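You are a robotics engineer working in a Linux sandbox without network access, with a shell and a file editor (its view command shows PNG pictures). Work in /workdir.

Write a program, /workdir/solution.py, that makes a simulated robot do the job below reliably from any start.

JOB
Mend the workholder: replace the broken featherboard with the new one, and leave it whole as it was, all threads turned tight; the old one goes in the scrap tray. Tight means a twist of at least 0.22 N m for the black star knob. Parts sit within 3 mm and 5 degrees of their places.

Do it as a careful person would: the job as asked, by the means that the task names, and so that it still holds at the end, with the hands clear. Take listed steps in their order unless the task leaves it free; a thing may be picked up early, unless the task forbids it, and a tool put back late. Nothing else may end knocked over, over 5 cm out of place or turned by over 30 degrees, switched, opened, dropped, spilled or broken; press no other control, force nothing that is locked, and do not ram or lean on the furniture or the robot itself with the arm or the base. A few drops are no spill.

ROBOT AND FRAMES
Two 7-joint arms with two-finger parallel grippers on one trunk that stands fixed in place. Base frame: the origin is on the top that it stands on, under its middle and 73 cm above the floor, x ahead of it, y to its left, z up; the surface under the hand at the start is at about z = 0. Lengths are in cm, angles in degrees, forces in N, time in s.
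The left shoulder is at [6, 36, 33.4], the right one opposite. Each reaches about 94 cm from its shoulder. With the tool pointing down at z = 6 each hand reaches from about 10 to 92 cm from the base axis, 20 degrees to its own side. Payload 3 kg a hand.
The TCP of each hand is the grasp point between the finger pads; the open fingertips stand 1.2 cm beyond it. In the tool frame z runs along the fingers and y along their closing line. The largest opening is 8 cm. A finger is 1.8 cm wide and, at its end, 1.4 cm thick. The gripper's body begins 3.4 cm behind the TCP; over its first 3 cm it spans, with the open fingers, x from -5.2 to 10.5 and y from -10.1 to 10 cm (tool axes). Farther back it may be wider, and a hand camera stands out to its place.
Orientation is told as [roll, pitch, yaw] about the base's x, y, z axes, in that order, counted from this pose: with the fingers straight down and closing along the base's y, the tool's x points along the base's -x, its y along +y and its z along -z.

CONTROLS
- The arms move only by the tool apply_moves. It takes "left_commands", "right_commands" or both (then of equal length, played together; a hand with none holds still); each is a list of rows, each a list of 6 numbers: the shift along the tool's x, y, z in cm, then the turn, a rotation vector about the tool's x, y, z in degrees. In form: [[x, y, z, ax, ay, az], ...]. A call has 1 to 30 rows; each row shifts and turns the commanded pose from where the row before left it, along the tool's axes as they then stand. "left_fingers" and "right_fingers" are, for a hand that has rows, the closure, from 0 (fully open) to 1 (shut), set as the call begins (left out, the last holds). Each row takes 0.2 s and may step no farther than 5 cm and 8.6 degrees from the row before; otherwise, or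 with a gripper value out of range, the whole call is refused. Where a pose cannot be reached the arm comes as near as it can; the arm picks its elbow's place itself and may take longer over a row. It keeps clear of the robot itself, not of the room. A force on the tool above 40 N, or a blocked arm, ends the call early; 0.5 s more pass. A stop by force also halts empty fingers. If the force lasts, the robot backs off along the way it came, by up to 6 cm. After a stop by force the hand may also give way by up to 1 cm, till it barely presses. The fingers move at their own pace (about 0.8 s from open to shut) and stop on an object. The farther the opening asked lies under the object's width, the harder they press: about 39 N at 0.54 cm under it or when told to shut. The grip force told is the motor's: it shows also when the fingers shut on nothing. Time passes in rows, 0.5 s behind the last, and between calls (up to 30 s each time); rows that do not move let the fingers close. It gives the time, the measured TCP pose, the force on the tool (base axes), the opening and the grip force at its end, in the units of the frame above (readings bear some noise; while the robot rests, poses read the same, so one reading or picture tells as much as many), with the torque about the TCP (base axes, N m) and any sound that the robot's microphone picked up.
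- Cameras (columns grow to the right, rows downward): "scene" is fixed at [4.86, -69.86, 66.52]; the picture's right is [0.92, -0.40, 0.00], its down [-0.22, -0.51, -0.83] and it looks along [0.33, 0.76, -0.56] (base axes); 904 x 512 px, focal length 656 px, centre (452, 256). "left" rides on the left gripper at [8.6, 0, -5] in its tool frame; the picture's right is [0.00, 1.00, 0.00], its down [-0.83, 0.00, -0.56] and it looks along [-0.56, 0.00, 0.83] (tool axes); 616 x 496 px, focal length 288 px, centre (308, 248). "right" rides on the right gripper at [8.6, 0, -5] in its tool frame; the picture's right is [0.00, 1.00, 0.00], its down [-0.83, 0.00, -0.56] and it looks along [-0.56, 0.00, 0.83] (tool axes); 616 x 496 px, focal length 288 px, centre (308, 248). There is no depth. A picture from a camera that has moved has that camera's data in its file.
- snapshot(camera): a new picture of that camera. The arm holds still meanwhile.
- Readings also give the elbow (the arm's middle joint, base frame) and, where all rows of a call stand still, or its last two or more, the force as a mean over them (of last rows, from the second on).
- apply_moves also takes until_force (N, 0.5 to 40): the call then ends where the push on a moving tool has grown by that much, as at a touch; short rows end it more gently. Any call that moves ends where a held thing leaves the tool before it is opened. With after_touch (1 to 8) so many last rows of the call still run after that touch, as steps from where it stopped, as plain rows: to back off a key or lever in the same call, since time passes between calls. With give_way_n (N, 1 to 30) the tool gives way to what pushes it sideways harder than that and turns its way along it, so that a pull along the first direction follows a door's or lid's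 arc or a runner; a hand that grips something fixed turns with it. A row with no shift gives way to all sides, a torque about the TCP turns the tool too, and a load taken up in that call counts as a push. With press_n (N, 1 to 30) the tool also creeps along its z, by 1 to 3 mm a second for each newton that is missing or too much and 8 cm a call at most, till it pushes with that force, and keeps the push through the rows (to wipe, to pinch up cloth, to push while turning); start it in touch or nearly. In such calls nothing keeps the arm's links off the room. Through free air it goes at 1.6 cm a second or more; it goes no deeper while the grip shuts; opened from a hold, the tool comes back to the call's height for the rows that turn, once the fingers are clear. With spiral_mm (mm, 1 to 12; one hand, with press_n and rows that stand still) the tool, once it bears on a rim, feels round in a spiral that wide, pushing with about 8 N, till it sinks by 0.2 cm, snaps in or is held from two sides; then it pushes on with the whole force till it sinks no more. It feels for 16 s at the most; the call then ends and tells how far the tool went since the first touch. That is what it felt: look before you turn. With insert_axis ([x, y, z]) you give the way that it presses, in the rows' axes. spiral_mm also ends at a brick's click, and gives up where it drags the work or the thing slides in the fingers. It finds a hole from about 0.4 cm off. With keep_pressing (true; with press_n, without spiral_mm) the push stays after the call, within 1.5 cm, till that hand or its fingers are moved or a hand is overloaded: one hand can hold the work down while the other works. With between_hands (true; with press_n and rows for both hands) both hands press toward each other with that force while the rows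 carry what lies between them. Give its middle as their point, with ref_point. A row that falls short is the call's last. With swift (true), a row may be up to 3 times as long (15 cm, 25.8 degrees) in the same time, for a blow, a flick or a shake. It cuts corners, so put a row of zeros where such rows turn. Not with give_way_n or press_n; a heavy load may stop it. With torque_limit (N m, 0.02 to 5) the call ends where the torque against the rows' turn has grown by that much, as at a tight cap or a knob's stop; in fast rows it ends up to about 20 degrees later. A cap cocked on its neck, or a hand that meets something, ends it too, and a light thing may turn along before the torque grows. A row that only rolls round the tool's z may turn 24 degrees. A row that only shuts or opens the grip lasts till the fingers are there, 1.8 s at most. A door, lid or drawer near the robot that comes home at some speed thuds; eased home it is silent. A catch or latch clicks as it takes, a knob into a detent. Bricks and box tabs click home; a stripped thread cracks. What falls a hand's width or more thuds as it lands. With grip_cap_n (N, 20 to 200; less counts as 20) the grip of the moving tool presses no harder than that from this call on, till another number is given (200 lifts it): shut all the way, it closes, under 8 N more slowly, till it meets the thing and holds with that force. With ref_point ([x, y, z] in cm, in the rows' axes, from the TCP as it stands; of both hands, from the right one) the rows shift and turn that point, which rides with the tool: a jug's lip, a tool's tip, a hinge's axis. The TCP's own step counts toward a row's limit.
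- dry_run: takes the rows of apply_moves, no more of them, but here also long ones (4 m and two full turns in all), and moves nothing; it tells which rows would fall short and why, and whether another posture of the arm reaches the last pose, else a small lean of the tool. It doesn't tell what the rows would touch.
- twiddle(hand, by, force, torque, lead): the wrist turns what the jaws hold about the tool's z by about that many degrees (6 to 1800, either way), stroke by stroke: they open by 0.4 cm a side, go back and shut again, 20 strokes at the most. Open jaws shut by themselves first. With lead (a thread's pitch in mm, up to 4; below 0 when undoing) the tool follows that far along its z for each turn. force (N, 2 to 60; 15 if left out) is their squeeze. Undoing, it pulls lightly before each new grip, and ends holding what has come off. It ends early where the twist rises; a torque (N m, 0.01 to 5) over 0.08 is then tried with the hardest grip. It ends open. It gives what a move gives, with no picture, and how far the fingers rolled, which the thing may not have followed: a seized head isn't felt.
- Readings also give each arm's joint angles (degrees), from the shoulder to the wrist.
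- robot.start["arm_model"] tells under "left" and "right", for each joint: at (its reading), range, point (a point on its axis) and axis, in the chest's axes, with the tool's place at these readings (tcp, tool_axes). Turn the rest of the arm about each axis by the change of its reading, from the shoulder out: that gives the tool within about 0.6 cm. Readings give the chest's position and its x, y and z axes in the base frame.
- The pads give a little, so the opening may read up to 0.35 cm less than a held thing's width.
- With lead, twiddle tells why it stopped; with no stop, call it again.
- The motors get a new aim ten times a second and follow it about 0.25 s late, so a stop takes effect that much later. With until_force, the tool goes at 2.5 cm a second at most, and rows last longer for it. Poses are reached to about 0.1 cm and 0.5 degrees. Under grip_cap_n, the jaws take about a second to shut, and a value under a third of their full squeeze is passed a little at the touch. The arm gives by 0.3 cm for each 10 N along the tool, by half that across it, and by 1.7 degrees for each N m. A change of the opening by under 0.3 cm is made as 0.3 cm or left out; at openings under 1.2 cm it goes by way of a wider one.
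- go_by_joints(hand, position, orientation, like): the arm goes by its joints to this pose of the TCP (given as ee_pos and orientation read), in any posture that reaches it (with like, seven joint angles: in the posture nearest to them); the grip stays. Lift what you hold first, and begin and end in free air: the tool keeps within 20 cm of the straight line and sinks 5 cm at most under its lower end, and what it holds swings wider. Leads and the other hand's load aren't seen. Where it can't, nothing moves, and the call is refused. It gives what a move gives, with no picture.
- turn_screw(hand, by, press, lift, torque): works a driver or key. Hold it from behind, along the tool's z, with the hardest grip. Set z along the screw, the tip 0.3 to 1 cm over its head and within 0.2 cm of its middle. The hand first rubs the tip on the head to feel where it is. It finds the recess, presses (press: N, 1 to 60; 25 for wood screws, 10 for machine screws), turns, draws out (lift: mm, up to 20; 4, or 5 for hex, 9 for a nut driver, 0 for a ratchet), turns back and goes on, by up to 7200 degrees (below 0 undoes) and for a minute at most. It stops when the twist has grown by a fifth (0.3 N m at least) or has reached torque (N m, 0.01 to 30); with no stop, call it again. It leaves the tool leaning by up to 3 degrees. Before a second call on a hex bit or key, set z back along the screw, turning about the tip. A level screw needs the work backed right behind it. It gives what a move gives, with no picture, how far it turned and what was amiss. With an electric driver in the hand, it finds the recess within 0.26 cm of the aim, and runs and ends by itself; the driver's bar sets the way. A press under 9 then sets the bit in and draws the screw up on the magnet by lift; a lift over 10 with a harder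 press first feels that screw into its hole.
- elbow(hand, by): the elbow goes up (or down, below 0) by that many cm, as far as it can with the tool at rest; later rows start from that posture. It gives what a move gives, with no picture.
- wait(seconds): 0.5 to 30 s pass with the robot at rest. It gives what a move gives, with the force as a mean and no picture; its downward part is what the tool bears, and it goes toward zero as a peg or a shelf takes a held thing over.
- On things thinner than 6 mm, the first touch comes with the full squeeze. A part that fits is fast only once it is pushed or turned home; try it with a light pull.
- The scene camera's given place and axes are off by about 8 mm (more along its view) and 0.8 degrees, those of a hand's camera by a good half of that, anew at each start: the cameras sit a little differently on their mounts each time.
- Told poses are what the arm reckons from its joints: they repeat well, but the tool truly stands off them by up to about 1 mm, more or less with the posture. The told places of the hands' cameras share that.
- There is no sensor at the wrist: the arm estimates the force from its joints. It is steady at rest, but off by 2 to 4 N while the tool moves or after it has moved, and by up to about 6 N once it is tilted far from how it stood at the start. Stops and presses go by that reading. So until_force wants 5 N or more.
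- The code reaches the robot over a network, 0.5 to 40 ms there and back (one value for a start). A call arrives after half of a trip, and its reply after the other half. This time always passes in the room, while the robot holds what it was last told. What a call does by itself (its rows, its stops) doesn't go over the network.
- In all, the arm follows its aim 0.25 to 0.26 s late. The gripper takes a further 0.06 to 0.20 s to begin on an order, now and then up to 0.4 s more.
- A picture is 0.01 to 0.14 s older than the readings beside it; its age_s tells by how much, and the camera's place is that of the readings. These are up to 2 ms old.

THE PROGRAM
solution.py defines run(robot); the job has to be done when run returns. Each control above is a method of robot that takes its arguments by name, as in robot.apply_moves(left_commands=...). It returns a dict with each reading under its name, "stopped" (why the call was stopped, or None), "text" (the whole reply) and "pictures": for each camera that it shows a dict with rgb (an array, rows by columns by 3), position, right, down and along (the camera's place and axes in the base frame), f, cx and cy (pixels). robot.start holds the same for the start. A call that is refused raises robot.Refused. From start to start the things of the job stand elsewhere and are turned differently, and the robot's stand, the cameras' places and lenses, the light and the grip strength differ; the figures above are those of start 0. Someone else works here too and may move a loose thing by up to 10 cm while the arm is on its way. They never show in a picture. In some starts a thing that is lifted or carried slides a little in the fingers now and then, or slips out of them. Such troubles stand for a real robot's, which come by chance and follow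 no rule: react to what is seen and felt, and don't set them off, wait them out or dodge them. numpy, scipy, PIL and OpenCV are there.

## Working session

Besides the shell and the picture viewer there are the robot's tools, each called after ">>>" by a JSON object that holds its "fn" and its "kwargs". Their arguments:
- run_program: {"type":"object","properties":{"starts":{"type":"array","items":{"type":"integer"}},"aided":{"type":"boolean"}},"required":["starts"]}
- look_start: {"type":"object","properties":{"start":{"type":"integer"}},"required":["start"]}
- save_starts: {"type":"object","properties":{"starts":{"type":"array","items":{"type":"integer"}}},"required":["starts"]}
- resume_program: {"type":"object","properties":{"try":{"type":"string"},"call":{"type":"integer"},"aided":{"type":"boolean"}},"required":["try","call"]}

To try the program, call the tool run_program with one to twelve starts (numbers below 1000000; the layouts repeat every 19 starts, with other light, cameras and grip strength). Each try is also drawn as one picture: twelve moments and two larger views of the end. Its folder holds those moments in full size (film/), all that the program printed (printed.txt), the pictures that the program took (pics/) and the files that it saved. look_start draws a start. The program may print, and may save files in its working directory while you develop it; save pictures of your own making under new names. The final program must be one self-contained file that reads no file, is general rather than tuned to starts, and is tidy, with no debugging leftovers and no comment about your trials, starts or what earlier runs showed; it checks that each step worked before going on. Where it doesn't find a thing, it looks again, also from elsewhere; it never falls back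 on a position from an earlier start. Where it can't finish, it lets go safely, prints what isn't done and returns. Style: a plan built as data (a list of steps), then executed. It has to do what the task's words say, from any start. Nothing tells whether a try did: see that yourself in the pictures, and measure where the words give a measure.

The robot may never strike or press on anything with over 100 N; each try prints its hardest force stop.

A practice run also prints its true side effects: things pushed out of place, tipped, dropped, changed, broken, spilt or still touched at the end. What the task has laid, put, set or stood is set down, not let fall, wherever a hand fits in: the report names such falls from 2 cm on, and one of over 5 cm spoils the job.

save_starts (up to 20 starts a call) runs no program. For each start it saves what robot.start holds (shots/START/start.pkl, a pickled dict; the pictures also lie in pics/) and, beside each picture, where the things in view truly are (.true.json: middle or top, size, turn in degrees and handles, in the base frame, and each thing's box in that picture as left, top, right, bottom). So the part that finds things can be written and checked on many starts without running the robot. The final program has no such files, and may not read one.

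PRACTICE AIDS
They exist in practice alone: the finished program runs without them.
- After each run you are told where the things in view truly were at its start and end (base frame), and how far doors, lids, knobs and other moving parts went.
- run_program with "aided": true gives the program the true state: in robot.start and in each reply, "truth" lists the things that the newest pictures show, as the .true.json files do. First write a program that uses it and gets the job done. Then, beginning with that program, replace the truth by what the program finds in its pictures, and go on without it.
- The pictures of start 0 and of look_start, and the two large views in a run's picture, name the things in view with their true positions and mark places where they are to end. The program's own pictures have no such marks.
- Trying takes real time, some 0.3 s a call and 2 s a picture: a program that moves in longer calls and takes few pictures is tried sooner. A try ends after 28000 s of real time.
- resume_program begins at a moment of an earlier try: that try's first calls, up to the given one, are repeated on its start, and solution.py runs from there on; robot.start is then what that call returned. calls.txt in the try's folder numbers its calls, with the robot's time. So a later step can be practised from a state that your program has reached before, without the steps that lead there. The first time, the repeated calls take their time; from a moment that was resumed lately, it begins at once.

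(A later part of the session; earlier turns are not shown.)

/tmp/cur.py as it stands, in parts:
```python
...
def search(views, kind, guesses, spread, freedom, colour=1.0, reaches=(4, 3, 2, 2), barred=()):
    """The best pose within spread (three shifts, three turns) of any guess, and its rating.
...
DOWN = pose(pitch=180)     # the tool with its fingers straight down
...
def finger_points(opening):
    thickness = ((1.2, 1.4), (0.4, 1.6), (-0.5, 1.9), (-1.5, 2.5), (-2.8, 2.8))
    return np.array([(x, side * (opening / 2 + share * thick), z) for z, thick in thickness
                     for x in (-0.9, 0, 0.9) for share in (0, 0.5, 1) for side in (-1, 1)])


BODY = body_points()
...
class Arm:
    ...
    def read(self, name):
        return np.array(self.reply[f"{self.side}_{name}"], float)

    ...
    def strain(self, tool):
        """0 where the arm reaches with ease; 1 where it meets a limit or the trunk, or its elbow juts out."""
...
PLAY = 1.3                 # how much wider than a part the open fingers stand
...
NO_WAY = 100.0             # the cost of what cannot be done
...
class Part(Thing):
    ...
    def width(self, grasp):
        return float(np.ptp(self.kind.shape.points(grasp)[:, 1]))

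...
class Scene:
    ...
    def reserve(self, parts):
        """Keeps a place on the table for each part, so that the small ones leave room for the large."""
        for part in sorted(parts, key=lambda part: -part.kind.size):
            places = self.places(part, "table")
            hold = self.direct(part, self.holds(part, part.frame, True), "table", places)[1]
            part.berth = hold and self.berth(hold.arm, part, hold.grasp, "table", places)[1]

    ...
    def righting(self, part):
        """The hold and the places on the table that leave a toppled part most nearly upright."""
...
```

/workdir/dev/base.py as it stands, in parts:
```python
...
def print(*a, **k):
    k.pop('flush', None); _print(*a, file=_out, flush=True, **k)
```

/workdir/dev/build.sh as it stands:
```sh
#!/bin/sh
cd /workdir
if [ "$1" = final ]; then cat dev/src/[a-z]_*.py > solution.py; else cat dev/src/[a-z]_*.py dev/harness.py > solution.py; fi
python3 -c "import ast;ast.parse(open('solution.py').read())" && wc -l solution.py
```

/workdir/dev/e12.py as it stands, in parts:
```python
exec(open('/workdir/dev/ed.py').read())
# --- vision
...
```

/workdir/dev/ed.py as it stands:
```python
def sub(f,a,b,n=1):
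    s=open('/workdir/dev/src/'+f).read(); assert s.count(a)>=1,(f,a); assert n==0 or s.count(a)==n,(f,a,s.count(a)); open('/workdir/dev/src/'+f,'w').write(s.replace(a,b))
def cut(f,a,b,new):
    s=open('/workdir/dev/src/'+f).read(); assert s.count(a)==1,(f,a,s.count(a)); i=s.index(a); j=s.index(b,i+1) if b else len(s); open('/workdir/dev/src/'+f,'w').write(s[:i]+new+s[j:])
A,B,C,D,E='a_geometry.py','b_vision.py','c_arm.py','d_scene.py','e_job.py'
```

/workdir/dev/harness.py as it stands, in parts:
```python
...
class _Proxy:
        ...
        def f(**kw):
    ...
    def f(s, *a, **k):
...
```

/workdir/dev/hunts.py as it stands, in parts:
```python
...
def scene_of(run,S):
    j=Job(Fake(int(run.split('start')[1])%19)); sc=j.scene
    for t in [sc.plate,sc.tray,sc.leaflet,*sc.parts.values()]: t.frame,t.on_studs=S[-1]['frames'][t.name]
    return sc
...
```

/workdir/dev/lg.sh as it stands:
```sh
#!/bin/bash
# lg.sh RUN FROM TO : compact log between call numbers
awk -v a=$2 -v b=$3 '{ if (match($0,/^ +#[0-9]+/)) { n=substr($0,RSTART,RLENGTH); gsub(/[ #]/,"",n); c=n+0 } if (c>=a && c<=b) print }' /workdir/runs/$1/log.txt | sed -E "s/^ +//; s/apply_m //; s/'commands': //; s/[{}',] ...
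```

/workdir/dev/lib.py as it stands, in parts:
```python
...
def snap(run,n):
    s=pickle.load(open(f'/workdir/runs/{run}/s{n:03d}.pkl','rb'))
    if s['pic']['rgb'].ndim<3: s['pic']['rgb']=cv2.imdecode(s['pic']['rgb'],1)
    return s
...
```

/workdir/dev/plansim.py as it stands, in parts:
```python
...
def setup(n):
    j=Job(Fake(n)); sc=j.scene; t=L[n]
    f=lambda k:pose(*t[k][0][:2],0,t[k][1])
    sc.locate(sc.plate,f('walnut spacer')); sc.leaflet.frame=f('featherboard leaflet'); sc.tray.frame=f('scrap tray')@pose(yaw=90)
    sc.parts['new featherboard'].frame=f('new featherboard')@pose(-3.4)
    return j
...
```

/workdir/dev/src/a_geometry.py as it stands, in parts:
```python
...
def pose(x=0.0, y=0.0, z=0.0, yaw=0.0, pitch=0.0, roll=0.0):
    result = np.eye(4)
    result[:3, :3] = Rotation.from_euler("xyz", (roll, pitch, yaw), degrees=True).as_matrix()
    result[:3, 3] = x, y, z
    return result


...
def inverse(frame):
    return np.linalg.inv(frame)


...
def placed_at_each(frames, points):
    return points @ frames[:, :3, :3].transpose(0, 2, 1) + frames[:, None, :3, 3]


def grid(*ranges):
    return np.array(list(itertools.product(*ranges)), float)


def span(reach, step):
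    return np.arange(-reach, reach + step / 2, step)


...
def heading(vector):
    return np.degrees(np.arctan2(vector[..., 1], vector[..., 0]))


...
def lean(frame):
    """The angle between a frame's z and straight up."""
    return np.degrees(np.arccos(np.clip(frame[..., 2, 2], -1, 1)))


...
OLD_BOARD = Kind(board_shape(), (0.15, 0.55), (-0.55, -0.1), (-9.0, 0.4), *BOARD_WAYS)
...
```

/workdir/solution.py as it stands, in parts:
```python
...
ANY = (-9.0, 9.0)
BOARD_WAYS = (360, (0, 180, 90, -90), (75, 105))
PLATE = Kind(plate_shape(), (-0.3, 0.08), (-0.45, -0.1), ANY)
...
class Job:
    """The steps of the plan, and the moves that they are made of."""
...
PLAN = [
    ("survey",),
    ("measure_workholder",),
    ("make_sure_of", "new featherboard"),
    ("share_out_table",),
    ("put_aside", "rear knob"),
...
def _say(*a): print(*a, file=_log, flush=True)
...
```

```bash
cd /workdir && W=230 dev/lg.sh 041_start300 193 232; echo; grep -n "route\|look_in_hand" runs/041_start308/log.txt | tail -16 | cut -c1-200; echo; grep -n -B6 -A6 "out of reach" runs/041_start315/log.txt | cut -c1-260
```

```text
#193 snap s020
search ([20.54 4.42 0.02] -89.9 0.3) 0.96
search ([20.54 4.42 0.02] -89.9 0.3) 0.96
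!! way up ([20.55 4.42 0] -89.9 0.0)
!! INJECT wrong side
> look_round orange fb   (0.95 False ([20.55 4.42 1.4] -89.9 180.0))
> hunt orange fb ([20.55 4.42 1.4] -89.9 180.0)
> route orange fb table ((left 1.8 ([0 0 0] -0 180.0)) ([20.53 10.37 1.4] 90.1 180.0))
#194 l 1 fingers: 0.16 t426 [15.6 -7.82 24.01] [0.1 -0.2 -12.4] F [1.2 -0.2 -0.8] w 6.72 
#195 go_by_j l position: [20.55 4.42 13.5] like: [65 -10 0 166 -0 24 -25] t428.8 [20.55 4.43 13.53] [0.2 0 -89.9] F [-1.4 -1.7 0.8] w 6.72 
#196 l 6 t430.6 [20.56 4.44 4.96] [0.1 0.1 -89.8] F [-2 0.4 0.4] w 6.72 
#197 l 9 uf: 9 t432.9 [20.54 4.46 1.36] [0.1 0.1 -89.8] F [-1.3 0.8 1.5] w 6.72 
#198 l 1 fingers: 1 t434.5 [20.55 4.45 1.36] [0.2 0.1 -89.8] F [-0.4 1.5 1.5] w 5.38 
#199 l 11 t437.2 [20.53 4.49 13.45] [0.1 0.1 -89.8] F [-0.6 -0.2 -3.3] w 5.38 
?? crossing options 10 cost 0.97 legs 2
#200 l 3 t439.6 [20.56 4.44 22] [0.1 0.1 -89.8] F [-0.5 -0.6 -1.5] w 5.38 
#201 go_by_j l position: [51.6 16.51 37.3] like: [22 -18 1 136 0 47 23] t441.6 [51.62 16.55 37.25] [-6.2 -13.8 0.8] F [-0.9 0.1 -1.5] w 5.38 
#202 go_by_j l position: [64.46 56.41 22] like: [-19 19 0 110 0 51 71] t444.3 [64.48 56.4 21.99] [0.3 0.3 90.1] F [-1.8 -0.9 -1.2] w 5.38 
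#203 l 3 t445.4 [64.52 56.43 13.55] [0.2 0.3 90.1] F [-0.7 1.5 -0.2] w 5.38 
#204 snap s021
T orange fb 64.5 59.8 12.9 90 0
search ([0.01 -0.07 -0.05] -179.9 0.3) 0.91
> look_in_hand left ([0.01 -0.07 -0.05] [179.7 -0.1 0.1] 179.7)
#205 l 1 t449.8 [64.33 56.49 13.44] [0.5 -0.1 90.1] F [-0.4 0.4 0.3] w 5.38 
#206 l 6 t451.5 [64.41 56.47 4.8] [0.1 -0.2 90.1] F [0.6 0.7 -0.2] w 5.38 
#207 l 6 uf: 9 t453.3 [64.34 56.46 2.1] [0.2 -0.2 90.1] F [-2.6 0.5 -1.4] w 5.38 
#208 l 9 uf: 6 t455 [64.38 56.48 1.37] [0.1 0 90.1] F [-1.1 1.8 0.6] w 5.38 STOP r6 touch
#209 l 1 fingers: 0.17 t456 [64.38 56.48 1.36] [0.1 0 90.1] F [-1.6 1.3 0.6] w 6.66 
#210 l 5 t457.5 [64.32 56.43 13.5] [0.1 0 90.1] F [-0.2 0.8 -0.9] w 6.66 
> route orange fb table ((left 2 ([0 0 0] -0 180.0)) ([20.52 16.37 1.4] -89.9 180.0))
#211 l 1 fingers: 0.16 t461.6 [64.4 56.49 13.49] [0.1 0 90.1] F [-1.4 0.4 0] w 6.66 
#212 l 6 t463.3 [64.5 56.46 5.05] [0.1 0 90.1] F [-0.5 -0.8 -0.2] w 6.66 
#213 l 10 uf: 9 t465.8 [64.5 56.46 1.37] [0.1 0 90.1] F [-0.2 0 0.4] w 6.66 
#214 l 1 fingers: 1 t467.4 [64.49 56.45 1.37] [0.1 0.1 90.2] F [-0.8 0.2 0.6] w 5.38 
#215 l 11 t470.1 [64.43 56.44 13.46] [0.1 0.1 90.1] F [-0.8 -0.1 -3.2] w 5.38 
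?? crossing options 11 cost 1.05 legs 2
#216 l 6 t473.4 [64.46 56.47 29.97] [0.2 0.1 90.1] F [-0.7 -0.7 -1.8] w 5.38 
#217 go_by_j l position: [49.2 15.72 45.29] like: [26 -24 -1 130 0 59 25] t476.1 [49.28 15.72 45.3] [-6.9 -12.8 0.9] F [-0.4 1.6 -1.4] w 5.38 
#218 go_by_j l position: [18.52 2.36 30] like: [70 -32 0 155 -0 57 -20] t478 [18.46 2.42 29.95] [0.3 0.2 -89.7] F [-0.2 -0.2 -0.8] w 5.38 
#219 l 6 t479.7 [18.56 2.35 13.52] [0 -0.1 -89.6] F [-1.4 -0.3 -0.5] w 5.38 
#220 snap s022
T orange fb 18.6 -1.1 12.9 -89 0
search ([-0.01 -0.08 -0.03] 179.7 0.2) 0.96
> look_in_hand left ([-0.01 -0.08 -0.03] [179.9 0.5 0.3] 179.8)
#221 l 1 t484.1 [18.61 2.31 13.46] [0 0 -90.2] F [-0.8 0.7 -0.8] w 5.38 
#222 l 6 t485.9 [18.66 2.35 4.86] [0 -0.1 -90.2] F [0 1.2 -0.5] w 5.38 
#223 l 6 uf: 9 t487.6 [18.65 2.42 2.13] [0.4 0.4 -90.2] F [-1.2 1.4 -1.9] w 5.38 
#224 l 9 uf: 6 t489.3 [18.64 2.36 1.37] [0.3 0.1 -90.2] F [-0.8 1.3 2] w 5.38 STOP r6 touch
#225 l 1 fingers: 0.17 t490.2 [18.65 2.36 1.36] [0.3 0.1 -90.2] F [-0.5 1 0.2] w 6.66 
#226 l 5 t491.8 [18.58 2.39 13.56] [0.1 0.2 -90.2] F [-1.4 0 0.2] w 6.66 
> route orange fb table ((left 1.8 ([0 0 0] -0 180.0)) ([20.53 10.37 1.4] 90.1 180.0))
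#227 l 1 fingers: 0.16 t495.5 [18.6 2.38 13.53] [0.1 0.3 -90.2] F [-1.7 0.2 0.2] w 6.66 
#228 l 6 t497.2 [18.58 2.4 4.99] [0.1 0.3 -90.2] F [-0.6 0.3 1.2] w 6.66 
#229 l 9 uf: 9 t499.5 [18.61 2.37 1.42] [0.1 0.3 -90.2] F [-0.8 1 0.3] w 6.66 
#230 l 1 fingers: 1 t500.9 [18.6 2.37 1.43] [0.1 0.3 -90.2] F [-0.8 1.9 1.9] w 5.34 
#231 l 11 t503.6 [18.51 2.39 13.53] [0.1 0.3 -90.2] F [-0.7 0.6 -3.1] w 5.34 
?? crossing options 11 cost 1.05 legs 2
#232 l 6 t506.8 [18.49 2.4 30.05] [0.1 0.2 -90.1] F [0.3 1.5 -2.6] w 5.34 

259:  > route orange featherboard table (('left', 0.5, ([-0.0, 0.0, 1.4], 0.0, 0.0)), None) cpu 0.4
280:  > look_in_hand left ([0.03, -0.11, 1.58], [-0.1, 4.9, -0.1], 4.9) cpu 2.5
299:  > route orange featherboard table (('left', 1.8, ([0.0, 0.0, 0.0], -0.0, 180.0)), ([58.65, 25.44, 1.4], 105.1, 180.0)) cpu 2.0
310:  > look_in_hand left ([0.06, -0.11, 0.01], [179.8, 0.2, -0.1], 179.8) cpu 3.0
317:  > route orange featherboard table (('left', 1.8, ([0.0, 0.0, 0.0], -0.0, 180.0)), ([58.65, 25.44, 1.4], 105.1, 180.0)) cpu 2.5
327:  > look_in_hand left ([0.0, -0.11, 0.01], [179.6, -0.1, 0.2], 179.6) cpu 3.2
334:  > route orange featherboard table (('left', 1.8, ([0.0, 0.0, 0.0], -0.0, 180.0)), ([58.65, 25.44, 1.4], 105.1, 180.0)) cpu 1.8
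344:  > look_in_hand left ([0.01, -0.1, 0.03], [179.7, 0.3, 0.2], 179.6) cpu 2.5
351:  > route orange featherboard table (('left', 1.8, ([0.0, 0.0, 0.0], -0.0, 180.0)), ([58.65, 25.44, 1.4], 105.1, 180.0)) cpu 2.7
361:  > look_in_hand left ([-0.01, -0.1, 0.01], [179.3, 1.0, -0.1], 179.3) cpu 2.2
368:  > route orange featherboard table (('left', 1.8, ([0.0, 0.0, 0.0], -0.0, 180.0)), ([58.65, 25.44, 1.4], 105.1, 180.0)) cpu 1.3
378:  > look_in_hand left ([0.03, -0.05, -0.06], [179.5, -0.2, -1.0], 179.2) cpu 2.6
385:  > route orange featherboard table (('left', 1.8, ([0.0, 0.0, 0.0], -0.0, 180.0)), ([58.65, 25.44, 1.4], 105.1, 180.0)) cpu 2.1
395:  > look_in_hand left ([-0.03, -0.11, 0.01], [179.8, 0.5, -0.0], 179.8) cpu 2.6
416:  > route spacer table (('right', 0.5, ([0.0, -0.0, 1.6], 180.0, 0.0)), None) cpu 0.2
437:  > look_in_hand right ([0.01, 0.05, 1.63], [-0.1, -0.8, -180.0], 0.5) cpu 3.2

330-    #232 apply_m r {'commands': 1} t530.9 [25.94, 7.3, 15.04] [37.7, -75.1, -167.2] F [-1.4, 1.0, -2.6] Mz 0.45 w 5.37 q [58.0, 54.0, 4.0, 75.0, 10.0, 129.0, -160.0] 
331-    #233 apply_m r {'commands': 2} t531.8 [25.9, 7.3, 16.6] [36.4, -75.5, -166.0] F [-0.8, 1.4, -2.6] Mz 0.33 w 5.37 q [57.0, 52.0, 4.0, 75.0, 10.0, 130.0, -160.0] 
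332-    #234 apply_m r {'commands': 6, 'until_force': 9.0} t533.6 [25.91, 7.35, 13.87] [37.7, -75.6, -167.2] F [-1.5, 1.2, -0.4] Mz 0.44 w 5.38 q [57.0, 56.0, 5.0, 74.0, 9.0, 128.0, -160.0] 
333-    #235 apply_m r {'commands': 10, 'until_force': 6.0} t536.1 [25.88, 7.31, 12.18] [38.8, -75.6, -168.3] F [-1.2, 2.3, 1.2] Mz 0.59 w 5.38 q [57.0, 58.0, 5.0, 73.0, 9.0, 127.0, -160.0] 
334-    #236 apply_m r {'commands': 1, 'fingers': 0.17} t537.1 [25.88, 7.3, 12.09] [36.8, -75.4, -166.4] F [-1.4, 1.9, -2.0] Mz 0.48 w 6.67 q [58.0, 57.0, 3.0, 74.0, 10.0, 127.0, -161.0] 
335-    #237 apply_m r {'commands': 5} t538.7 [29.78, 12.07, 13.34] [37.3, -75.1, -166.8] F [-0.9, 1.4, -0.5] Mz 0.52 w 6.67 q [57.0, 84.0, 7.0, 23.0, 10.0, 151.0, -154.0] 
336:      X ['right hand out of reach, approached as far as the arm can: row 4 (row 4: the arm is stretched; short by 0.7 cm and 0.0 degrees)']
337-    #238 apply_m r {'commands': 1} t539.6 [29.77, 12.13, 15.42] [37.4, -75.2, -167.0] F [0.1, 1.1, -1.1] Mz 0.3 w 6.67 q [54.0, 76.0, 13.0, 35.0, 6.0, 147.0, -152.0] 
338-    #239 go_by_j r {'position': [27.86, 6.15, 24.0], 'like': [63.0, -5.0, -0.0, 139.0, 0.0, 46.0, -148.0]} t543.4 [27.83, 6.15, 24.05] [0.0, 0.1, -148.8] F [0.1, 2.0, -0.4] Mz 0.06 w 6.67 q [59.0, -5.0, 4.0, 139.0, 0.0, 46.0, -149.0] 
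339-    #240 snap s030
340-      T orange featherboard 24.2 4.2 0.7 -149.0 180
341-    #241 go_by_j r {'position': [25.37, 3.9, 24.0], 'like': [64.0, -10.0, -0.0, 145.0, 0.0, 45.0, -47.0]} t549.1 [25.35, 3.92, 24.0] [0.0, -0.3, 111.2] F [0.4, 1.8, 0.0] Mz 0.03 w 6.67 q [62.0, -10.0, 3.0, 145.0, 1.0, 45.0, -48.0] 
342-    #242 snap s031
```

```bash
cd /workdir && cat > dev/t31.py <<'E'
import sys
__name__='x'
exec(open('/workdir/dev/hunts.py').read())
for run,n in (('041_start300',22),('041_start308',22)):
    import os
    n=int(re.findall(r'snap s(\d+)',open(f'/workdir/runs/{run}/log.txt').read().split('INJECT wrong side')[1])[0])
    S=[snap(run,n)]; sc=scene_of(run,S); part=sc.parts['orange featherboard']; kind=part.kind
    sc.arms[0].calibrated=True; sc.measurer=sc.arms[0]
    print(run,part.frame[:3,3],lean(part.frame),sc.plate.frame[:3,3])
    holds=sc.holds(part,part.frame,False,20); print(len(holds),{a.side:sum(h.arm is a for h in holds) for a in sc.arms})
    b=sc.berth
    def berth(arm,p,grasp,target,places):
        r=b(arm,p,grasp,target,places)
        if places:
            fr=np.array([f for _,f in places]); tl=fr@inverse(grasp); st=arm.strain(tl)
            print('  try',arm.side,'grasp',inverse(grasp)[:3,3],round(float(lean(inverse(grasp)))),'x',inverse(grasp)[0,0].round(1),'rest lean',round(float(lean(fr[0]))),'tool lean',round(float(lean(tl[0]))),'z',tl[0][2,3].round(1),'places',len(places),'reach',(st<1).sum(),'->',r[0])
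        else: print('  try no places')
        return r
    sc.berth=berth
    t=time.process_time(); h,pl=sc.righting(part); print(lean(pl[0][1]),time.process_time()-t)
E
python3 dev/t31.py
```

```text
041_start300 [20.5  4.4  1.4] 180.0 [40.5 25.4  0. ]
137 {'left': 65, 'right': 72}
  try left grasp [-0. -0.  0.] 0 x -1.0 rest lean 180 tool lean 180 z 1.4 places 980 reach 662 -> 4.0586933533519565
179.99999852122068 1.7407726159999999
041_start308 [55.5 28.4  1.4] 179.99999879258172 [25.5  3.5 -0. ]
117 {'left': 97, 'right': 20}
  try left grasp [-0. -0.  0.] 0 x -1.0 rest lean 180 tool lean 180 z 1.4 places 102 reach 47 -> 7.737489235364071
179.99999758516347 1.544372816
```

```bash
cd /workdir && cat > dev/t32.py <<'E'
import sys,collections
__name__='x'
exec(open('/workdir/dev/hunts.py').read())
for run in ('041_start300','041_start308','041_start301'):
    n=int(re.findall(r'snap s(\d+)',open(f'/workdir/runs/{run}/log.txt').read().split('INJECT wrong side')[0])[-1])
    S=[snap(run,n)]; sc=scene_of(run,S); part=sc.parts['orange featherboard']; kind=part.kind
    m=re.search(r'INJECT wrong side\n.*?\(\[([-\d.]+), ([-\d.]+), 1.4\], ([-\d.]+)',open(f'/workdir/runs/{run}/log.txt').read())
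    part.frame=pose(float(m[1]),float(m[2]),1.4,float(m[3]),roll=180); part.on_studs=False
    sc.arms[0].calibrated=True; sc.measurer=sc.arms[0]
    print(run,part.frame[:3,3],heading(part.frame[:,0]),{k:p.frame[:2,3] for k,p in sc.parts.items() if not p.on_studs})
    tools = np.array([pose(pitch=pitch, roll=roll) @ DOWN for pitch, roll in grid(span(75, 2.5), span(40, 5))])
    tools = tools[lean(tools) > 102]; body = placed_at_each(tools, BODY)[..., 2].min(1)
    C=collections.defaultdict(list)
    for h in sc.holds(part,part.frame,False,20):
        t=inverse(h.grasp); tw=part.frame@t
        frames = tools @ h.grasp
        underside = placed_at_each(frames, kind.shape.edges[::3, 0])[..., 2].min(1)
        fingers = placed_at_each(tools, finger_points(part.width(h.grasp) + PLAY))[..., 2].min(1)
        floor = np.minimum(underside, fingers); ok=(body>=floor+0.5)&(fingers>=underside-0.6)
        C[h.arm.side,int(round(np.degrees(np.arcsin(t[0,2])))),int(np.sign(t[0,0]))].append((round(h.cost,1),int(lean(frames)[ok].min())))
    for k in sorted(C): print('  ',k,len(C[k]),'cost',min(c for c,_ in C[k]),'least lean',min(l for _,l in C[k]))
E
python3 dev/t32.py
```

```text
041_start300 [20.6  4.4  1.4] -89.9 {'new featherboard': array([34.3, -2.5]), 'orange featherboard': array([20.6,  4.4]), 'rear washer': array([ 32.6, -13.6]), 'rear knob': array([ 40.6, -11.6]), 'front washer': array([32.5,  4.4]), 'front knob': array([40.4, 64.4])}
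   ('left', -30, -1) 12 cost 8.8 least lean 72
   ('left', -15, -1) 18 cost 4.7 least lean 87
   ('left', 0, -1) 24 cost 1.8 least lean 102
   ('left', 15, -1) 11 cost 8.7 least lean 87
   ('right', -15, 1) 18 cost 9.2 least lean 87
   ('right', 0, 1) 24 cost 5.0 least lean 102
   ('right', 15, 1) 18 cost 7.9 least lean 87
   ('right', 30, -1) 1 cost 32.1 least lean 72
   ('right', 30, 1) 11 cost 12.4 least lean 72
041_start308 [55.5 28.4  1.4] -77.5 {'new featherboard': array([ 9.4, 12. ]), 'orange featherboard': array([55.5, 28.4]), 'rear washer': array([ 21.9, -17.1]), 'rear knob': array([41.7,  8.4]), 'front washer': array([23.1, 18.5]), 'front knob': array([50.2, 11.2])}
   ('left', -30, -1) 12 cost 10.6 least lean 72
   ('left', -15, -1) 18 cost 6.1 least lean 87
   ('left', 0, -1) 24 cost 1.8 least lean 102
   ('left', 15, -1) 18 cost 5.5 least lean 87
   ('left', 15, 1) 8 cost 11.1 least lean 87
   ('left', 30, -1) 7 cost 22.8 least lean 72
   ('left', 30, 1) 10 cost 26.5 least lean 72
   ('right', -30, 1) 2 cost 26.5 least lean 72
   ('right', -15, 1) 12 cost 10.7 least lean 87
   ('right', 0, 1) 6 cost 9.0 least lean 102
041_start301 [24.  -1.7  1.4] -85.2 {'new featherboard': array([ 27.5, -33.5]), 'orange featherboard': array([24. , -1.7]), 'rear washer': array([ 38.5, -29.6]), 'rear knob': array([40.4, 10.4]), 'front washer': array([46.4, 16.4]), 'front knob': array([32.4, 10.4])}
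   ('left', -45, -1) 2 cost 27.9 least lean 57
   ('left', -30, -1) 12 cost 9.6 least lean 72
   ('left', -15, -1) 18 cost 4.7 least lean 87
   ('left', 0, -1) 24 cost 1.8 least lean 102
   ('left', 15, -1) 18 cost 6.2 least lean 87
   ('right', -15, 1) 18 cost 9.6 least lean 87
   ('right', 0, 1) 24 cost 5.0 least lean 102
   ('right', 15, 1) 18 cost 7.9 least lean 87
   ('right', 30, 1) 12 cost 11.3 least lean 72
   ('right', 45, 1) 4 cost 27.2 least lean 57
```

```bash
cd /workdir && grep -n "tips" dev/src/*.py && cat > dev/t33.py <<'E'
import sys
__name__='x'
exec(open('/workdir/dev/plansim.py').read().split("if __name__")[0])
for n in range(int(sys.argv[1]),19,2):
    j=setup(n); sc=j.scene
    holds=[sc.holds(p,p.frame,True) for p in sc.parts.values() if p.on_studs]
    costs=[sum(min([h.cost for h in s if h.arm is a],default=NO_WAY) for s in holds) for a in j.arms]
    a=j.arms[int(np.argmin(costs))]; a.calibrated=True; sc.measurer=a
    ps=[p for p in sc.parts.values() if p.on_studs and p.kind is not OLD_BOARD]
    sc.reserve(ps)
    for p in ps:
        if p.berth is not None: p.frame,p.on_studs=p.berth,False
    out=[]
    for name in ('orange featherboard','new featherboard'):
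        p=sc.parts[name]; f=p.frame
        for tips in ((75,105),(82,105)):
            p.kind.tips=tips; p.frame=f@pose(z=1.4,roll=180)
            h,pl=sc.righting(p); out.append(h and int(lean(pl[0][1])))
        p.frame=f
    print(n,out,flush=True)
E
for k in 0 1; do (OMP_NUM_THREADS=1 timeout 280 python3 dev/t33.py $k > /tmp/t33_$k.txt 2>&1 &) ; done; sleep 5; while pgrep -f "python3 dev/t33.py" >/dev/null; do sleep 2; done; cat /tmp/t33_*.txt | sort -n
```

```text
dev/src/a_geometry.py:324:    tips: tuple = (75,)     # the leans at which it tips from one way of lying to the next
dev/src/d_scene.py:328:            stage = np.searchsorted(kind.tips, left + 8)
dev/src/e_job.py:315:        """Slides a part that the fingers cannot get round into the open, under their tips."""
0 [59, 73, 57, 72]
1 [58, 73, 180, 73]
2 [180, 180, 57, 73]
3 [57, 73, 59, 73]
4 [179, 73, 180, 180]
5 [57, 72, 58, 73]
6 [58, 73, 57, 73]
7 [59, 73, 57, 72]
8 [58, 73, 58, 73]
9 [180, 72, 180, 73]
10 [57, 73, 180, 73]
11 [57, 73, 59, 73]
12 [180, 180, 180, 72]
13 [57, 72, 57, 72]
14 [58, 73, 57, 73]
15 [58, 72, 58, 73]
16 [59, 73, 57, 73]
17 [57, 73, 57, 72]
18 [58, 73, 58, 72]
```

```bash
cd /workdir && python3 - <<'E'
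exec(open('dev/ed.py').read())
sub(A,'(0, 180, 90, -90), (75, 105))','(0, 180, 90, -90), (82, 105))')
E
cat > dev/inj_flip2.py <<'E'

def _lie(self, part):
    part.frame = part.frame @ pose(z=1.4, roll=180)
    _say("!! INJECT wrong side")
Job.lie = _lie
PLAN[3:-1] = [("lie", "new featherboard"), ("put_aside", "new featherboard"), ("make_sure_of", "new featherboard")]
E
dev/build.sh dev && cat dev/inj_flip2.py >> solution.py && python3 -m py_compile solution.py
```

```text
2143 solution.py
```

>>> {"fn": "run_program", "kwargs": {"starts": [0,1,2,3,5,7,9,10,12,13,14,16], "aided": true}}

```text
start 0: the program ran to its end; ended at 244 s after 91 calls; force stops 0; side effects: none; picture: runs/042_start0/film.png
truly, at the start (base frame, cm): new featherboard middle [20.1, -15.5, 0.7], turned 40.0 degrees; walnut spacer middle [40.5, 5.5, 4.2], turned -90.0 degrees; orange featherboard middle [40.5, 2.1, 5.9], turned -90.0 degrees; thick brass washer middle [40.5, 9.5, 7.0], turned -90.0 degrees; thick brass washer middle [40.5, 1.5, 7.0], turned -90.0 degrees; black star knob middle [40.5, 9.5, 8.7], turned -90.0 degrees; black star knob middle [40.5, 1.5, 8.7], turned -90.0 degrees; broken featherboard middle [40.5, 2.1, 2.5], turned -90.0 degrees; feather scrap top [48.2, 34.5, 0.4], turned -74.0 degrees; scrap tray middle [48.2, 34.5, 1.5], turned -74.0 degrees; featherboard leaflet middle [66.5, 2.3, 13.3], turned -92.0 degrees
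truly, at the end (base frame, cm): new featherboard middle [23.8, 13.2, 0.7], turned -116.0 degrees; walnut spacer middle [40.5, 5.5, 4.2], turned -90.0 degrees; orange featherboard middle [40.5, 2.1, 5.9], turned -90.0 degrees; thick brass washer middle [40.5, 9.5, 7.0], turned -90.0 degrees; thick brass washer middle [40.5, 1.5, 7.0], turned -90.0 degrees; black star knob middle [40.5, 9.5, 8.7], turned -90.0 degrees; black star knob middle [40.5, 1.5, 8.7], turned -90.0 degrees; broken featherboard middle [40.5, 2.1, 2.5], turned -90.0 degrees; feather scrap top [48.2, 34.5, 0.4], turned -74.0 degrees
The workholder is mended.

start 1: the program ran to its end; ended at 241 s after 92 calls; force stops 0; side effects: none; picture: runs/042_start1/film.png
truly, at the start (base frame, cm): new featherboard middle [31.0, -30.3, 0.7], turned -103.0 degrees; walnut spacer middle [35.5, 0.5, 4.2], turned -90.0 degrees; orange featherboard middle [35.5, -2.9, 5.9], turned -90.0 degrees; thick brass washer middle [35.5, 4.5, 7.0], turned -90.0 degrees; thick brass washer middle [35.5, -3.5, 7.0], turned -90.0 degrees; black star knob middle [35.5, 4.5, 8.7], turned -90.0 degrees; black star knob middle [35.5, -3.5, 8.7], turned -90.0 degrees; broken featherboard middle [35.5, -2.9, 2.5], turned -90.0 degrees; feather scrap top [25.2, 18.2, 0.4], turned -75.0 degrees; featherboard leaflet middle [55.6, -3.5, 13.3], turned -82.0 degrees; scrap tray middle [25.2, 18.2, 1.5], turned -75.0 degrees
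truly, at the end (base frame, cm): new featherboard middle [35.5, -32.7, 0.7], turned 158.0 degrees; walnut spacer middle [35.5, 0.5, 4.2], turned -90.0 degrees; orange featherboard middle [35.5, -2.9, 5.9], turned -90.0 degrees; thick brass washer middle [35.5, 4.5, 7.0], turned -90.0 degrees; thick brass washer middle [35.5, -3.5, 7.0], turned -90.0 degrees; black star knob middle [35.5, 4.5, 8.7], turned -90.0 degrees; black star knob middle [35.5, -3.5, 8.7], turned -90.0 degrees; broken featherboard middle [35.5, -2.9, 2.5], turned -90.0 degrees; feather scrap top [25.2, 18.2, 0.4], turned -75.0 degrees
The workholder is mended.

start 2: the program ran to its end; ended at 217 s after 87 calls; force stops 0; side effects: none; picture: runs/042_start2/film.png
truly, at the start (base frame, cm): new featherboard middle [29.2, -1.4, 0.7], turned 121.0 degrees; walnut spacer middle [35.5, 25.5, 4.2], turned -90.0 degrees; orange featherboard middle [35.5, 22.1, 5.9], turned -90.0 degrees; thick brass washer middle [35.5, 29.5, 7.0], turned -90.0 degrees; thick brass washer middle [35.5, 21.5, 7.0], turned -90.0 degrees; black star knob middle [35.5, 29.5, 8.7], turned -90.0 degrees; black star knob middle [35.5, 21.5, 8.7], turned -90.0 degrees; broken featherboard middle [35.5, 22.1, 2.5], turned -90.0 degrees; feather scrap top [36.4, 50.4, 0.4], turned -90.0 degrees; featherboard leaflet middle [57.9, 18.5, 13.3], turned -102.0 degrees; scrap tray middle [36.4, 50.4, 1.5], turned -90.0 degrees
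truly, at the end (base frame, cm): new featherboard middle [26.0, -7.4, 0.7], turned -175.0 degrees; walnut spacer middle [35.5, 25.5, 4.2], turned -90.0 degrees; orange featherboard middle [35.5, 22.1, 5.9], turned -90.0 degrees; thick brass washer middle [35.5, 29.5, 7.0], turned -90.0 degrees; thick brass washer middle [35.5, 21.5, 7.0], turned -90.0 degrees; black star knob middle [35.5, 29.5, 8.7], turned -90.0 degrees; black star knob middle [35.5, 21.5, 8.7], turned -90.0 degrees; broken featherboard middle [35.5, 22.1, 2.5], turned -90.0 degrees; feather scrap top [36.4, 50.4, 0.4], turned -90.0 degrees
The workholder is mended.

start 3: the program ran to its end; ended at 141 s after 53 calls; force stops 0; side effects: none; picture: runs/042_start3/film.png
truly, at the start (base frame, cm): new featherboard middle [41.0, -37.4, 0.7], turned -111.0 degrees; walnut spacer middle [40.5, -4.5, 4.2], turned -90.0 degrees; orange featherboard middle [40.5, -7.9, 5.9], turned -90.0 degrees; thick brass washer middle [40.5, -0.5, 7.0], turned -90.0 degrees; thick brass washer middle [40.5, -8.5, 7.0], turned -90.0 degrees; black star knob middle [40.5, -0.5, 8.7], turned -90.0 degrees; black star knob middle [40.5, -8.5, 8.7], turned -90.0 degrees; broken featherboard middle [40.5, -7.9, 2.5], turned -90.0 degrees; feather scrap top [34.1, 23.5, 0.4], turned -70.0 degrees; featherboard leaflet middle [64.6, 4.1, 13.3], turned -93.0 degrees
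truly, at the end (base frame, cm): new featherboard middle [41.7, -35.5, 0.7], turned -107.0 degrees; walnut spacer middle [40.5, -4.5, 4.2], turned -90.0 degrees; orange featherboard middle [40.5, -7.9, 5.9], turned -90.0 degrees; thick brass washer middle [40.5, -0.5, 7.0], turned -90.0 degrees; thick brass washer middle [40.5, -8.5, 7.0], turned -90.0 degrees; black star knob middle [40.5, -0.5, 8.7], turned -90.0 degrees; black star knob middle [40.5, -8.5, 8.7], turned -90.0 degrees; broken featherboard middle [40.5, -7.9, 2.5], turned -90.0 degrees; feather scrap top [34.1, 23.5, 0.4], turned -70.0 degrees
The workholder is mended.

start 5: the program ran to its end; ended at 252 s after 95 calls; force stops 0; side effects: none; picture: runs/042_start5/film.png
truly, at the start (base frame, cm): new featherboard middle [41.5, -14.9, 0.7], turned -60.0 degrees; walnut spacer middle [40.5, 20.5, 4.2], turned -90.0 degrees; orange featherboard middle [40.5, 17.1, 5.9], turned -90.0 degrees; thick brass washer middle [40.5, 24.5, 7.0], turned -90.0 degrees; thick brass washer middle [40.5, 16.5, 7.0], turned -90.0 degrees; black star knob middle [40.5, 24.5, 8.7], turned -90.0 degrees; black star knob middle [40.5, 16.5, 8.7], turned -90.0 degrees; broken featherboard middle [40.5, 17.1, 2.5], turned -90.0 degrees; feather scrap top [35.3, 40.2, 0.4], turned -68.0 degrees; scrap tray middle [35.3, 40.2, 1.5], turned -68.0 degrees; featherboard leaflet middle [64.0, 26.2, 13.3], turned -90.0 degrees
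truly, at the end (base frame, cm): new featherboard middle [25.8, -10.3, 0.7], turned -175.0 degrees; walnut spacer middle [40.5, 20.5, 4.2], turned -90.0 degrees; orange featherboard middle [40.5, 17.1, 5.9], turned -90.0 degrees; thick brass washer middle [40.5, 24.5, 7.0], turned -90.0 degrees; thick brass washer middle [40.5, 16.5, 7.0], turned -90.0 degrees; black star knob middle [40.5, 24.5, 8.7], turned -90.0 degrees; black star knob middle [40.5, 16.5, 8.7], turned -90.0 degrees; broken featherboard middle [40.5, 17.1, 2.5], turned -90.0 degrees; feather scrap top [35.3, 40.2, 0.4], turned -68.0 degrees
The workholder is mended.

start 7: the program ran to its end; ended at 235 s after 93 calls; force stops 0; side effects: none; picture: runs/042_start7/film.png
truly, at the start (base frame, cm): new featherboard middle [20.7, 11.5, 0.7], turned 50.0 degrees; walnut spacer middle [35.5, 40.5, 4.2], turned -90.0 degrees; orange featherboard middle [35.5, 37.1, 5.9], turned -90.0 degrees; thick brass washer middle [35.5, 44.5, 7.0], turned -90.0 degrees; thick brass washer middle [35.5, 36.5, 7.0], turned -90.0 degrees; black star knob middle [35.5, 44.5, 8.7], turned -90.0 degrees; black star knob middle [35.5, 36.5, 8.7], turned -90.0 degrees; broken featherboard middle [35.5, 37.1, 2.5], turned -90.0 degrees; featherboard leaflet middle [59.2, 44.4, 13.3], turned -91.0 degrees; scrap tray middle [21.7, 65.9, 1.5], turned -56.0 degrees
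truly, at the end (base frame, cm): new featherboard middle [35.9, 7.1, 0.7], turned 155.0 degrees; walnut spacer middle [35.5, 40.5, 4.2], turned -90.0 degrees; orange featherboard middle [35.5, 37.1, 5.9], turned -90.0 degrees; thick brass washer middle [35.5, 44.5, 7.0], turned -90.0 degrees; thick brass washer middle [35.5, 36.5, 7.0], turned -90.0 degrees; black star knob middle [35.5, 44.5, 8.7], turned -90.0 degrees; black star knob middle [35.5, 36.5, 8.7], turned -90.0 degrees; broken featherboard middle [35.5, 37.1, 2.5], turned -90.0 degrees; feather scrap top [21.7, 65.9, 0.4], turned -56.0 degrees
The workholder is mended.

start 9: the program ran to its end; ended at 187 s after 72 calls; force stops 0; side effects: none; picture: runs/042_start9/film.png
truly, at the start (base frame, cm): new featherboard middle [19.6, -15.2, 0.7], turned 140.0 degrees; walnut spacer middle [32.5, 10.6, 4.2], turned -135.0 degrees; orange featherboard middle [30.1, 8.2, 5.9], turned -135.0 degrees; thick brass washer middle [35.4, 13.4, 7.0], turned -135.0 degrees; thick brass washer middle [29.7, 7.8, 7.0], turned -135.0 degrees; black star knob middle [35.4, 13.4, 8.7], turned -135.0 degrees; black star knob middle [29.7, 7.8, 8.7], turned -135.0 degrees; broken featherboard middle [30.1, 8.2, 2.5], turned -135.0 degrees; feather scrap top [52.6, 34.3, 0.4], turned -138.0 degrees; featherboard leaflet middle [51.9, -6.4, 13.3], turned -133.0 degrees; scrap tray middle [52.6, 34.3, 1.5], turned -138.0 degrees
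truly, at the end (base frame, cm): new featherboard middle [30.0, 35.5, 0.7], turned -100.0 degrees; walnut spacer middle [32.5, 10.6, 4.2], turned -135.0 degrees; orange featherboard middle [30.1, 8.2, 5.9], turned -135.0 degrees; thick brass washer middle [35.4, 13.4, 7.0], turned -135.0 degrees; thick brass washer middle [29.7, 7.8, 7.0], turned -135.0 degrees; black star knob middle [35.4, 13.4, 8.7], turned -135.0 degrees; black star knob middle [29.7, 7.8, 8.7], turned -135.0 degrees; broken featherboard middle [30.1, 8.2, 2.5], turned -135.0 degrees; feather scrap top [52.6, 34.3, 0.4], turned -138.0 degrees
The workholder is mended.

start 10: the program ran to its end; ended at 232 s after 77 calls; force stops 0; side effects: none; picture: runs/042_start10/film.png
truly, at the start (base frame, cm): new featherboard middle [43.5, -35.0, 0.7], turned -158.0 degrees; walnut spacer middle [40.5, -4.5, 4.2], turned -90.0 degrees; orange featherboard middle [40.5, -7.9, 5.9], turned -90.0 degrees; thick brass washer middle [40.5, -0.5, 7.0], turned -90.0 degrees; thick brass washer middle [40.5, -8.5, 7.0], turned -90.0 degrees; black star knob middle [40.5, -0.5, 8.7], turned -90.0 degrees; black star knob middle [40.5, -8.5, 8.7], turned -90.0 degrees; broken featherboard middle [40.5, -7.9, 2.5], turned -90.0 degrees; feather scrap top [40.4, 17.8, 0.4], turned -108.0 degrees; featherboard leaflet middle [68.1, -3.4, 13.3], turned -90.0 degrees; scrap tray middle [40.4, 17.8, 1.5], turned -108.0 degrees
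truly, at the end (base frame, cm): new featherboard middle [41.9, -41.3, 0.7], turned -91.0 degrees; walnut spacer middle [40.5, -4.5, 4.2], turned -90.0 degrees; orange featherboard middle [40.5, -7.9, 5.9], turned -90.0 degrees; thick brass washer middle [40.5, -0.5, 7.0], turned -90.0 degrees; thick brass washer middle [40.5, -8.5, 7.0], turned -90.0 degrees; black star knob middle [40.5, -0.5, 8.7], turned -90.0 degrees; black star knob middle [40.5, -8.5, 8.7], turned -90.0 degrees; broken featherboard middle [40.5, -7.9, 2.5], turned -90.0 degrees; feather scrap top [40.4, 17.8, 0.4], turned -108.0 degrees
The workholder is mended.

start 12: the program ran to its end; ended at 234 s after 88 calls; force stops 0; side effects: none; picture: runs/042_start12/film.png
truly, at the start (base frame, cm): new featherboard middle [26.6, -11.0, 0.7], turned 81.0 degrees; walnut spacer middle [40.5, -4.5, 4.2], turned -90.0 degrees; orange featherboard middle [40.5, -7.9, 5.9], turned -90.0 degrees; thick brass washer middle [40.5, -0.5, 7.0], turned -90.0 degrees; thick brass washer middle [40.5, -8.5, 7.0], turned -90.0 degrees; black star knob middle [40.5, -0.5, 8.7], turned -90.0 degrees; black star knob middle [40.5, -8.5, 8.7], turned -90.0 degrees; broken featherboard middle [40.5, -7.9, 2.5], turned -90.0 degrees; feather scrap top [37.1, 18.2, 0.4], turned -88.0 degrees; featherboard leaflet middle [65.7, -19.2, 13.3], turned -87.0 degrees; scrap tray middle [37.1, 18.2, 1.5], turned -88.0 degrees
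truly, at the end (base frame, cm): new featherboard middle [42.0, -39.0, 0.7], turned 153.0 degrees; walnut spacer middle [40.5, -4.5, 4.2], turned -90.0 degrees; orange featherboard middle [40.5, -7.9, 5.9], turned -90.0 degrees; thick brass washer middle [40.5, -0.5, 7.0], turned -90.0 degrees; thick brass washer middle [40.5, -8.5, 7.0], turned -90.0 degrees; black star knob middle [40.5, -0.5, 8.7], turned -90.0 degrees; black star knob middle [40.5, -8.5, 8.7], turned -90.0 degrees; broken featherboard middle [40.5, -7.9, 2.5], turned -90.0 degrees; feather scrap top [37.1, 18.2, 0.4], turned -88.0 degrees
The workholder is mended.

start 13: the program ran to its end; ended at 224 s after 86 calls; force stops 0; side effects: none; picture: runs/042_start13/film.png
truly, at the start (base frame, cm): new featherboard middle [20.2, 20.1, 0.7], turned 46.0 degrees; walnut spacer middle [40.5, 45.5, 4.2], turned -90.0 degrees; orange featherboard middle [40.5, 42.1, 5.9], turned -90.0 degrees; thick brass washer middle [40.5, 49.5, 7.0], turned -90.0 degrees; thick brass washer middle [40.5, 41.5, 7.0], turned -90.0 degrees; black star knob middle [40.5, 49.5, 8.7], turned -90.0 degrees; black star knob middle [40.5, 41.5, 8.7], turned -90.0 degrees; broken featherboard middle [40.5, 42.1, 2.5], turned -90.0 degrees; feather scrap top [28.7, 73.4, 0.4], turned -78.0 degrees; featherboard leaflet middle [60.0, 40.4, 13.3], turned -95.0 degrees
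truly, at the end (base frame, cm): new featherboard middle [32.7, 12.0, 0.7], turned 155.0 degrees; walnut spacer middle [40.5, 45.5, 4.2], turned -90.0 degrees; orange featherboard middle [40.5, 42.1, 5.9], turned -90.0 degrees; thick brass washer middle [40.5, 49.5, 7.0], turned -90.0 degrees; thick brass washer middle [40.5, 41.5, 7.0], turned -90.0 degrees; black star knob middle [40.5, 49.5, 8.7], turned -90.0 degrees; black star knob middle [40.5, 41.5, 8.7], turned -90.0 degrees; broken featherboard middle [40.5, 42.1, 2.5], turned -90.0 degrees; feather scrap top [28.7, 73.4, 0.4], turned -78.0 degrees
The workholder is mended.

start 14: the program ran to its end; ended at 277 s after 103 calls; force stops 0; side effects: none; picture: runs/042_start14/film.png
truly, at the start (base frame, cm): new featherboard middle [24.4, -13.5, 0.7], turned -65.0 degrees; walnut spacer middle [40.5, 5.5, 4.2], turned -90.0 degrees; orange featherboard middle [40.5, 2.1, 5.9], turned -90.0 degrees; thick brass washer middle [40.5, 9.5, 7.0], turned -90.0 degrees; thick brass washer middle [40.5, 1.5, 7.0], turned -90.0 degrees; black star knob middle [40.5, 9.5, 8.7], turned -90.0 degrees; black star knob middle [40.5, 1.5, 8.7], turned -90.0 degrees; broken featherboard middle [40.5, 2.1, 2.5], turned -90.0 degrees; featherboard leaflet middle [66.6, 7.5, 13.3], turned -88.0 degrees; scrap tray middle [40.0, 35.0, 1.5], turned -91.0 degrees
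truly, at the end (base frame, cm): new featherboard middle [39.5, -32.2, 0.7], turned -102.0 degrees; walnut spacer middle [40.5, 5.5, 4.2], turned -90.0 degrees; orange featherboard middle [40.5, 2.1, 5.9], turned -90.0 degrees; thick brass washer middle [40.5, 9.5, 7.0], turned -90.0 degrees; thick brass washer middle [40.5, 1.5, 7.0], turned -90.0 degrees; black star knob middle [40.5, 9.5, 8.7], turned -90.0 degrees; black star knob middle [40.5, 1.5, 8.7], turned -90.0 degrees; broken featherboard middle [40.5, 2.1, 2.5], turned -90.0 degrees; feather scrap top [40.0, 35.0, 0.4], turned -91.0 degrees
The workholder is mended.

start 16: the program ran to its end; ended at 231 s after 82 calls; force stops 0; side effects: none; picture: runs/042_start16/film.png
truly, at the start (base frame, cm): new featherboard middle [28.1, -30.0, 0.7], turned 81.0 degrees; walnut spacer middle [40.5, -4.5, 4.2], turned -90.0 degrees; orange featherboard middle [40.5, -7.9, 5.9], turned -90.0 degrees; thick brass washer middle [40.5, -0.5, 7.0], turned -90.0 degrees; thick brass washer middle [40.5, -8.5, 7.0], turned -90.0 degrees; black star knob middle [40.5, -0.5, 8.7], turned -90.0 degrees; black star knob middle [40.5, -8.5, 8.7], turned -90.0 degrees; broken featherboard middle [40.5, -7.9, 2.5], turned -90.0 degrees; feather scrap top [27.0, 20.3, 0.4], turned -77.0 degrees; featherboard leaflet middle [60.7, -9.8, 13.3], turned -84.0 degrees
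truly, at the end (base frame, cm): new featherboard middle [24.8, -2.1, 0.7], turned 90.0 degrees; walnut spacer middle [40.5, -4.5, 4.2], turned -90.0 degrees; orange featherboard middle [40.5, -7.9, 5.9], turned -90.0 degrees; thick brass washer middle [40.5, -0.5, 7.0], turned -90.0 degrees; thick brass washer middle [40.5, -8.5, 7.0], turned -90.0 degrees; black star knob middle [40.5, -0.5, 8.7], turned -90.0 degrees; black star knob middle [40.5, -8.5, 8.7], turned -90.0 degrees; broken featherboard middle [40.5, -7.9, 2.5], turned -90.0 degrees; feather scrap top [27.0, 20.3, 0.4], turned -77.0 degrees
The workholder is mended.
```

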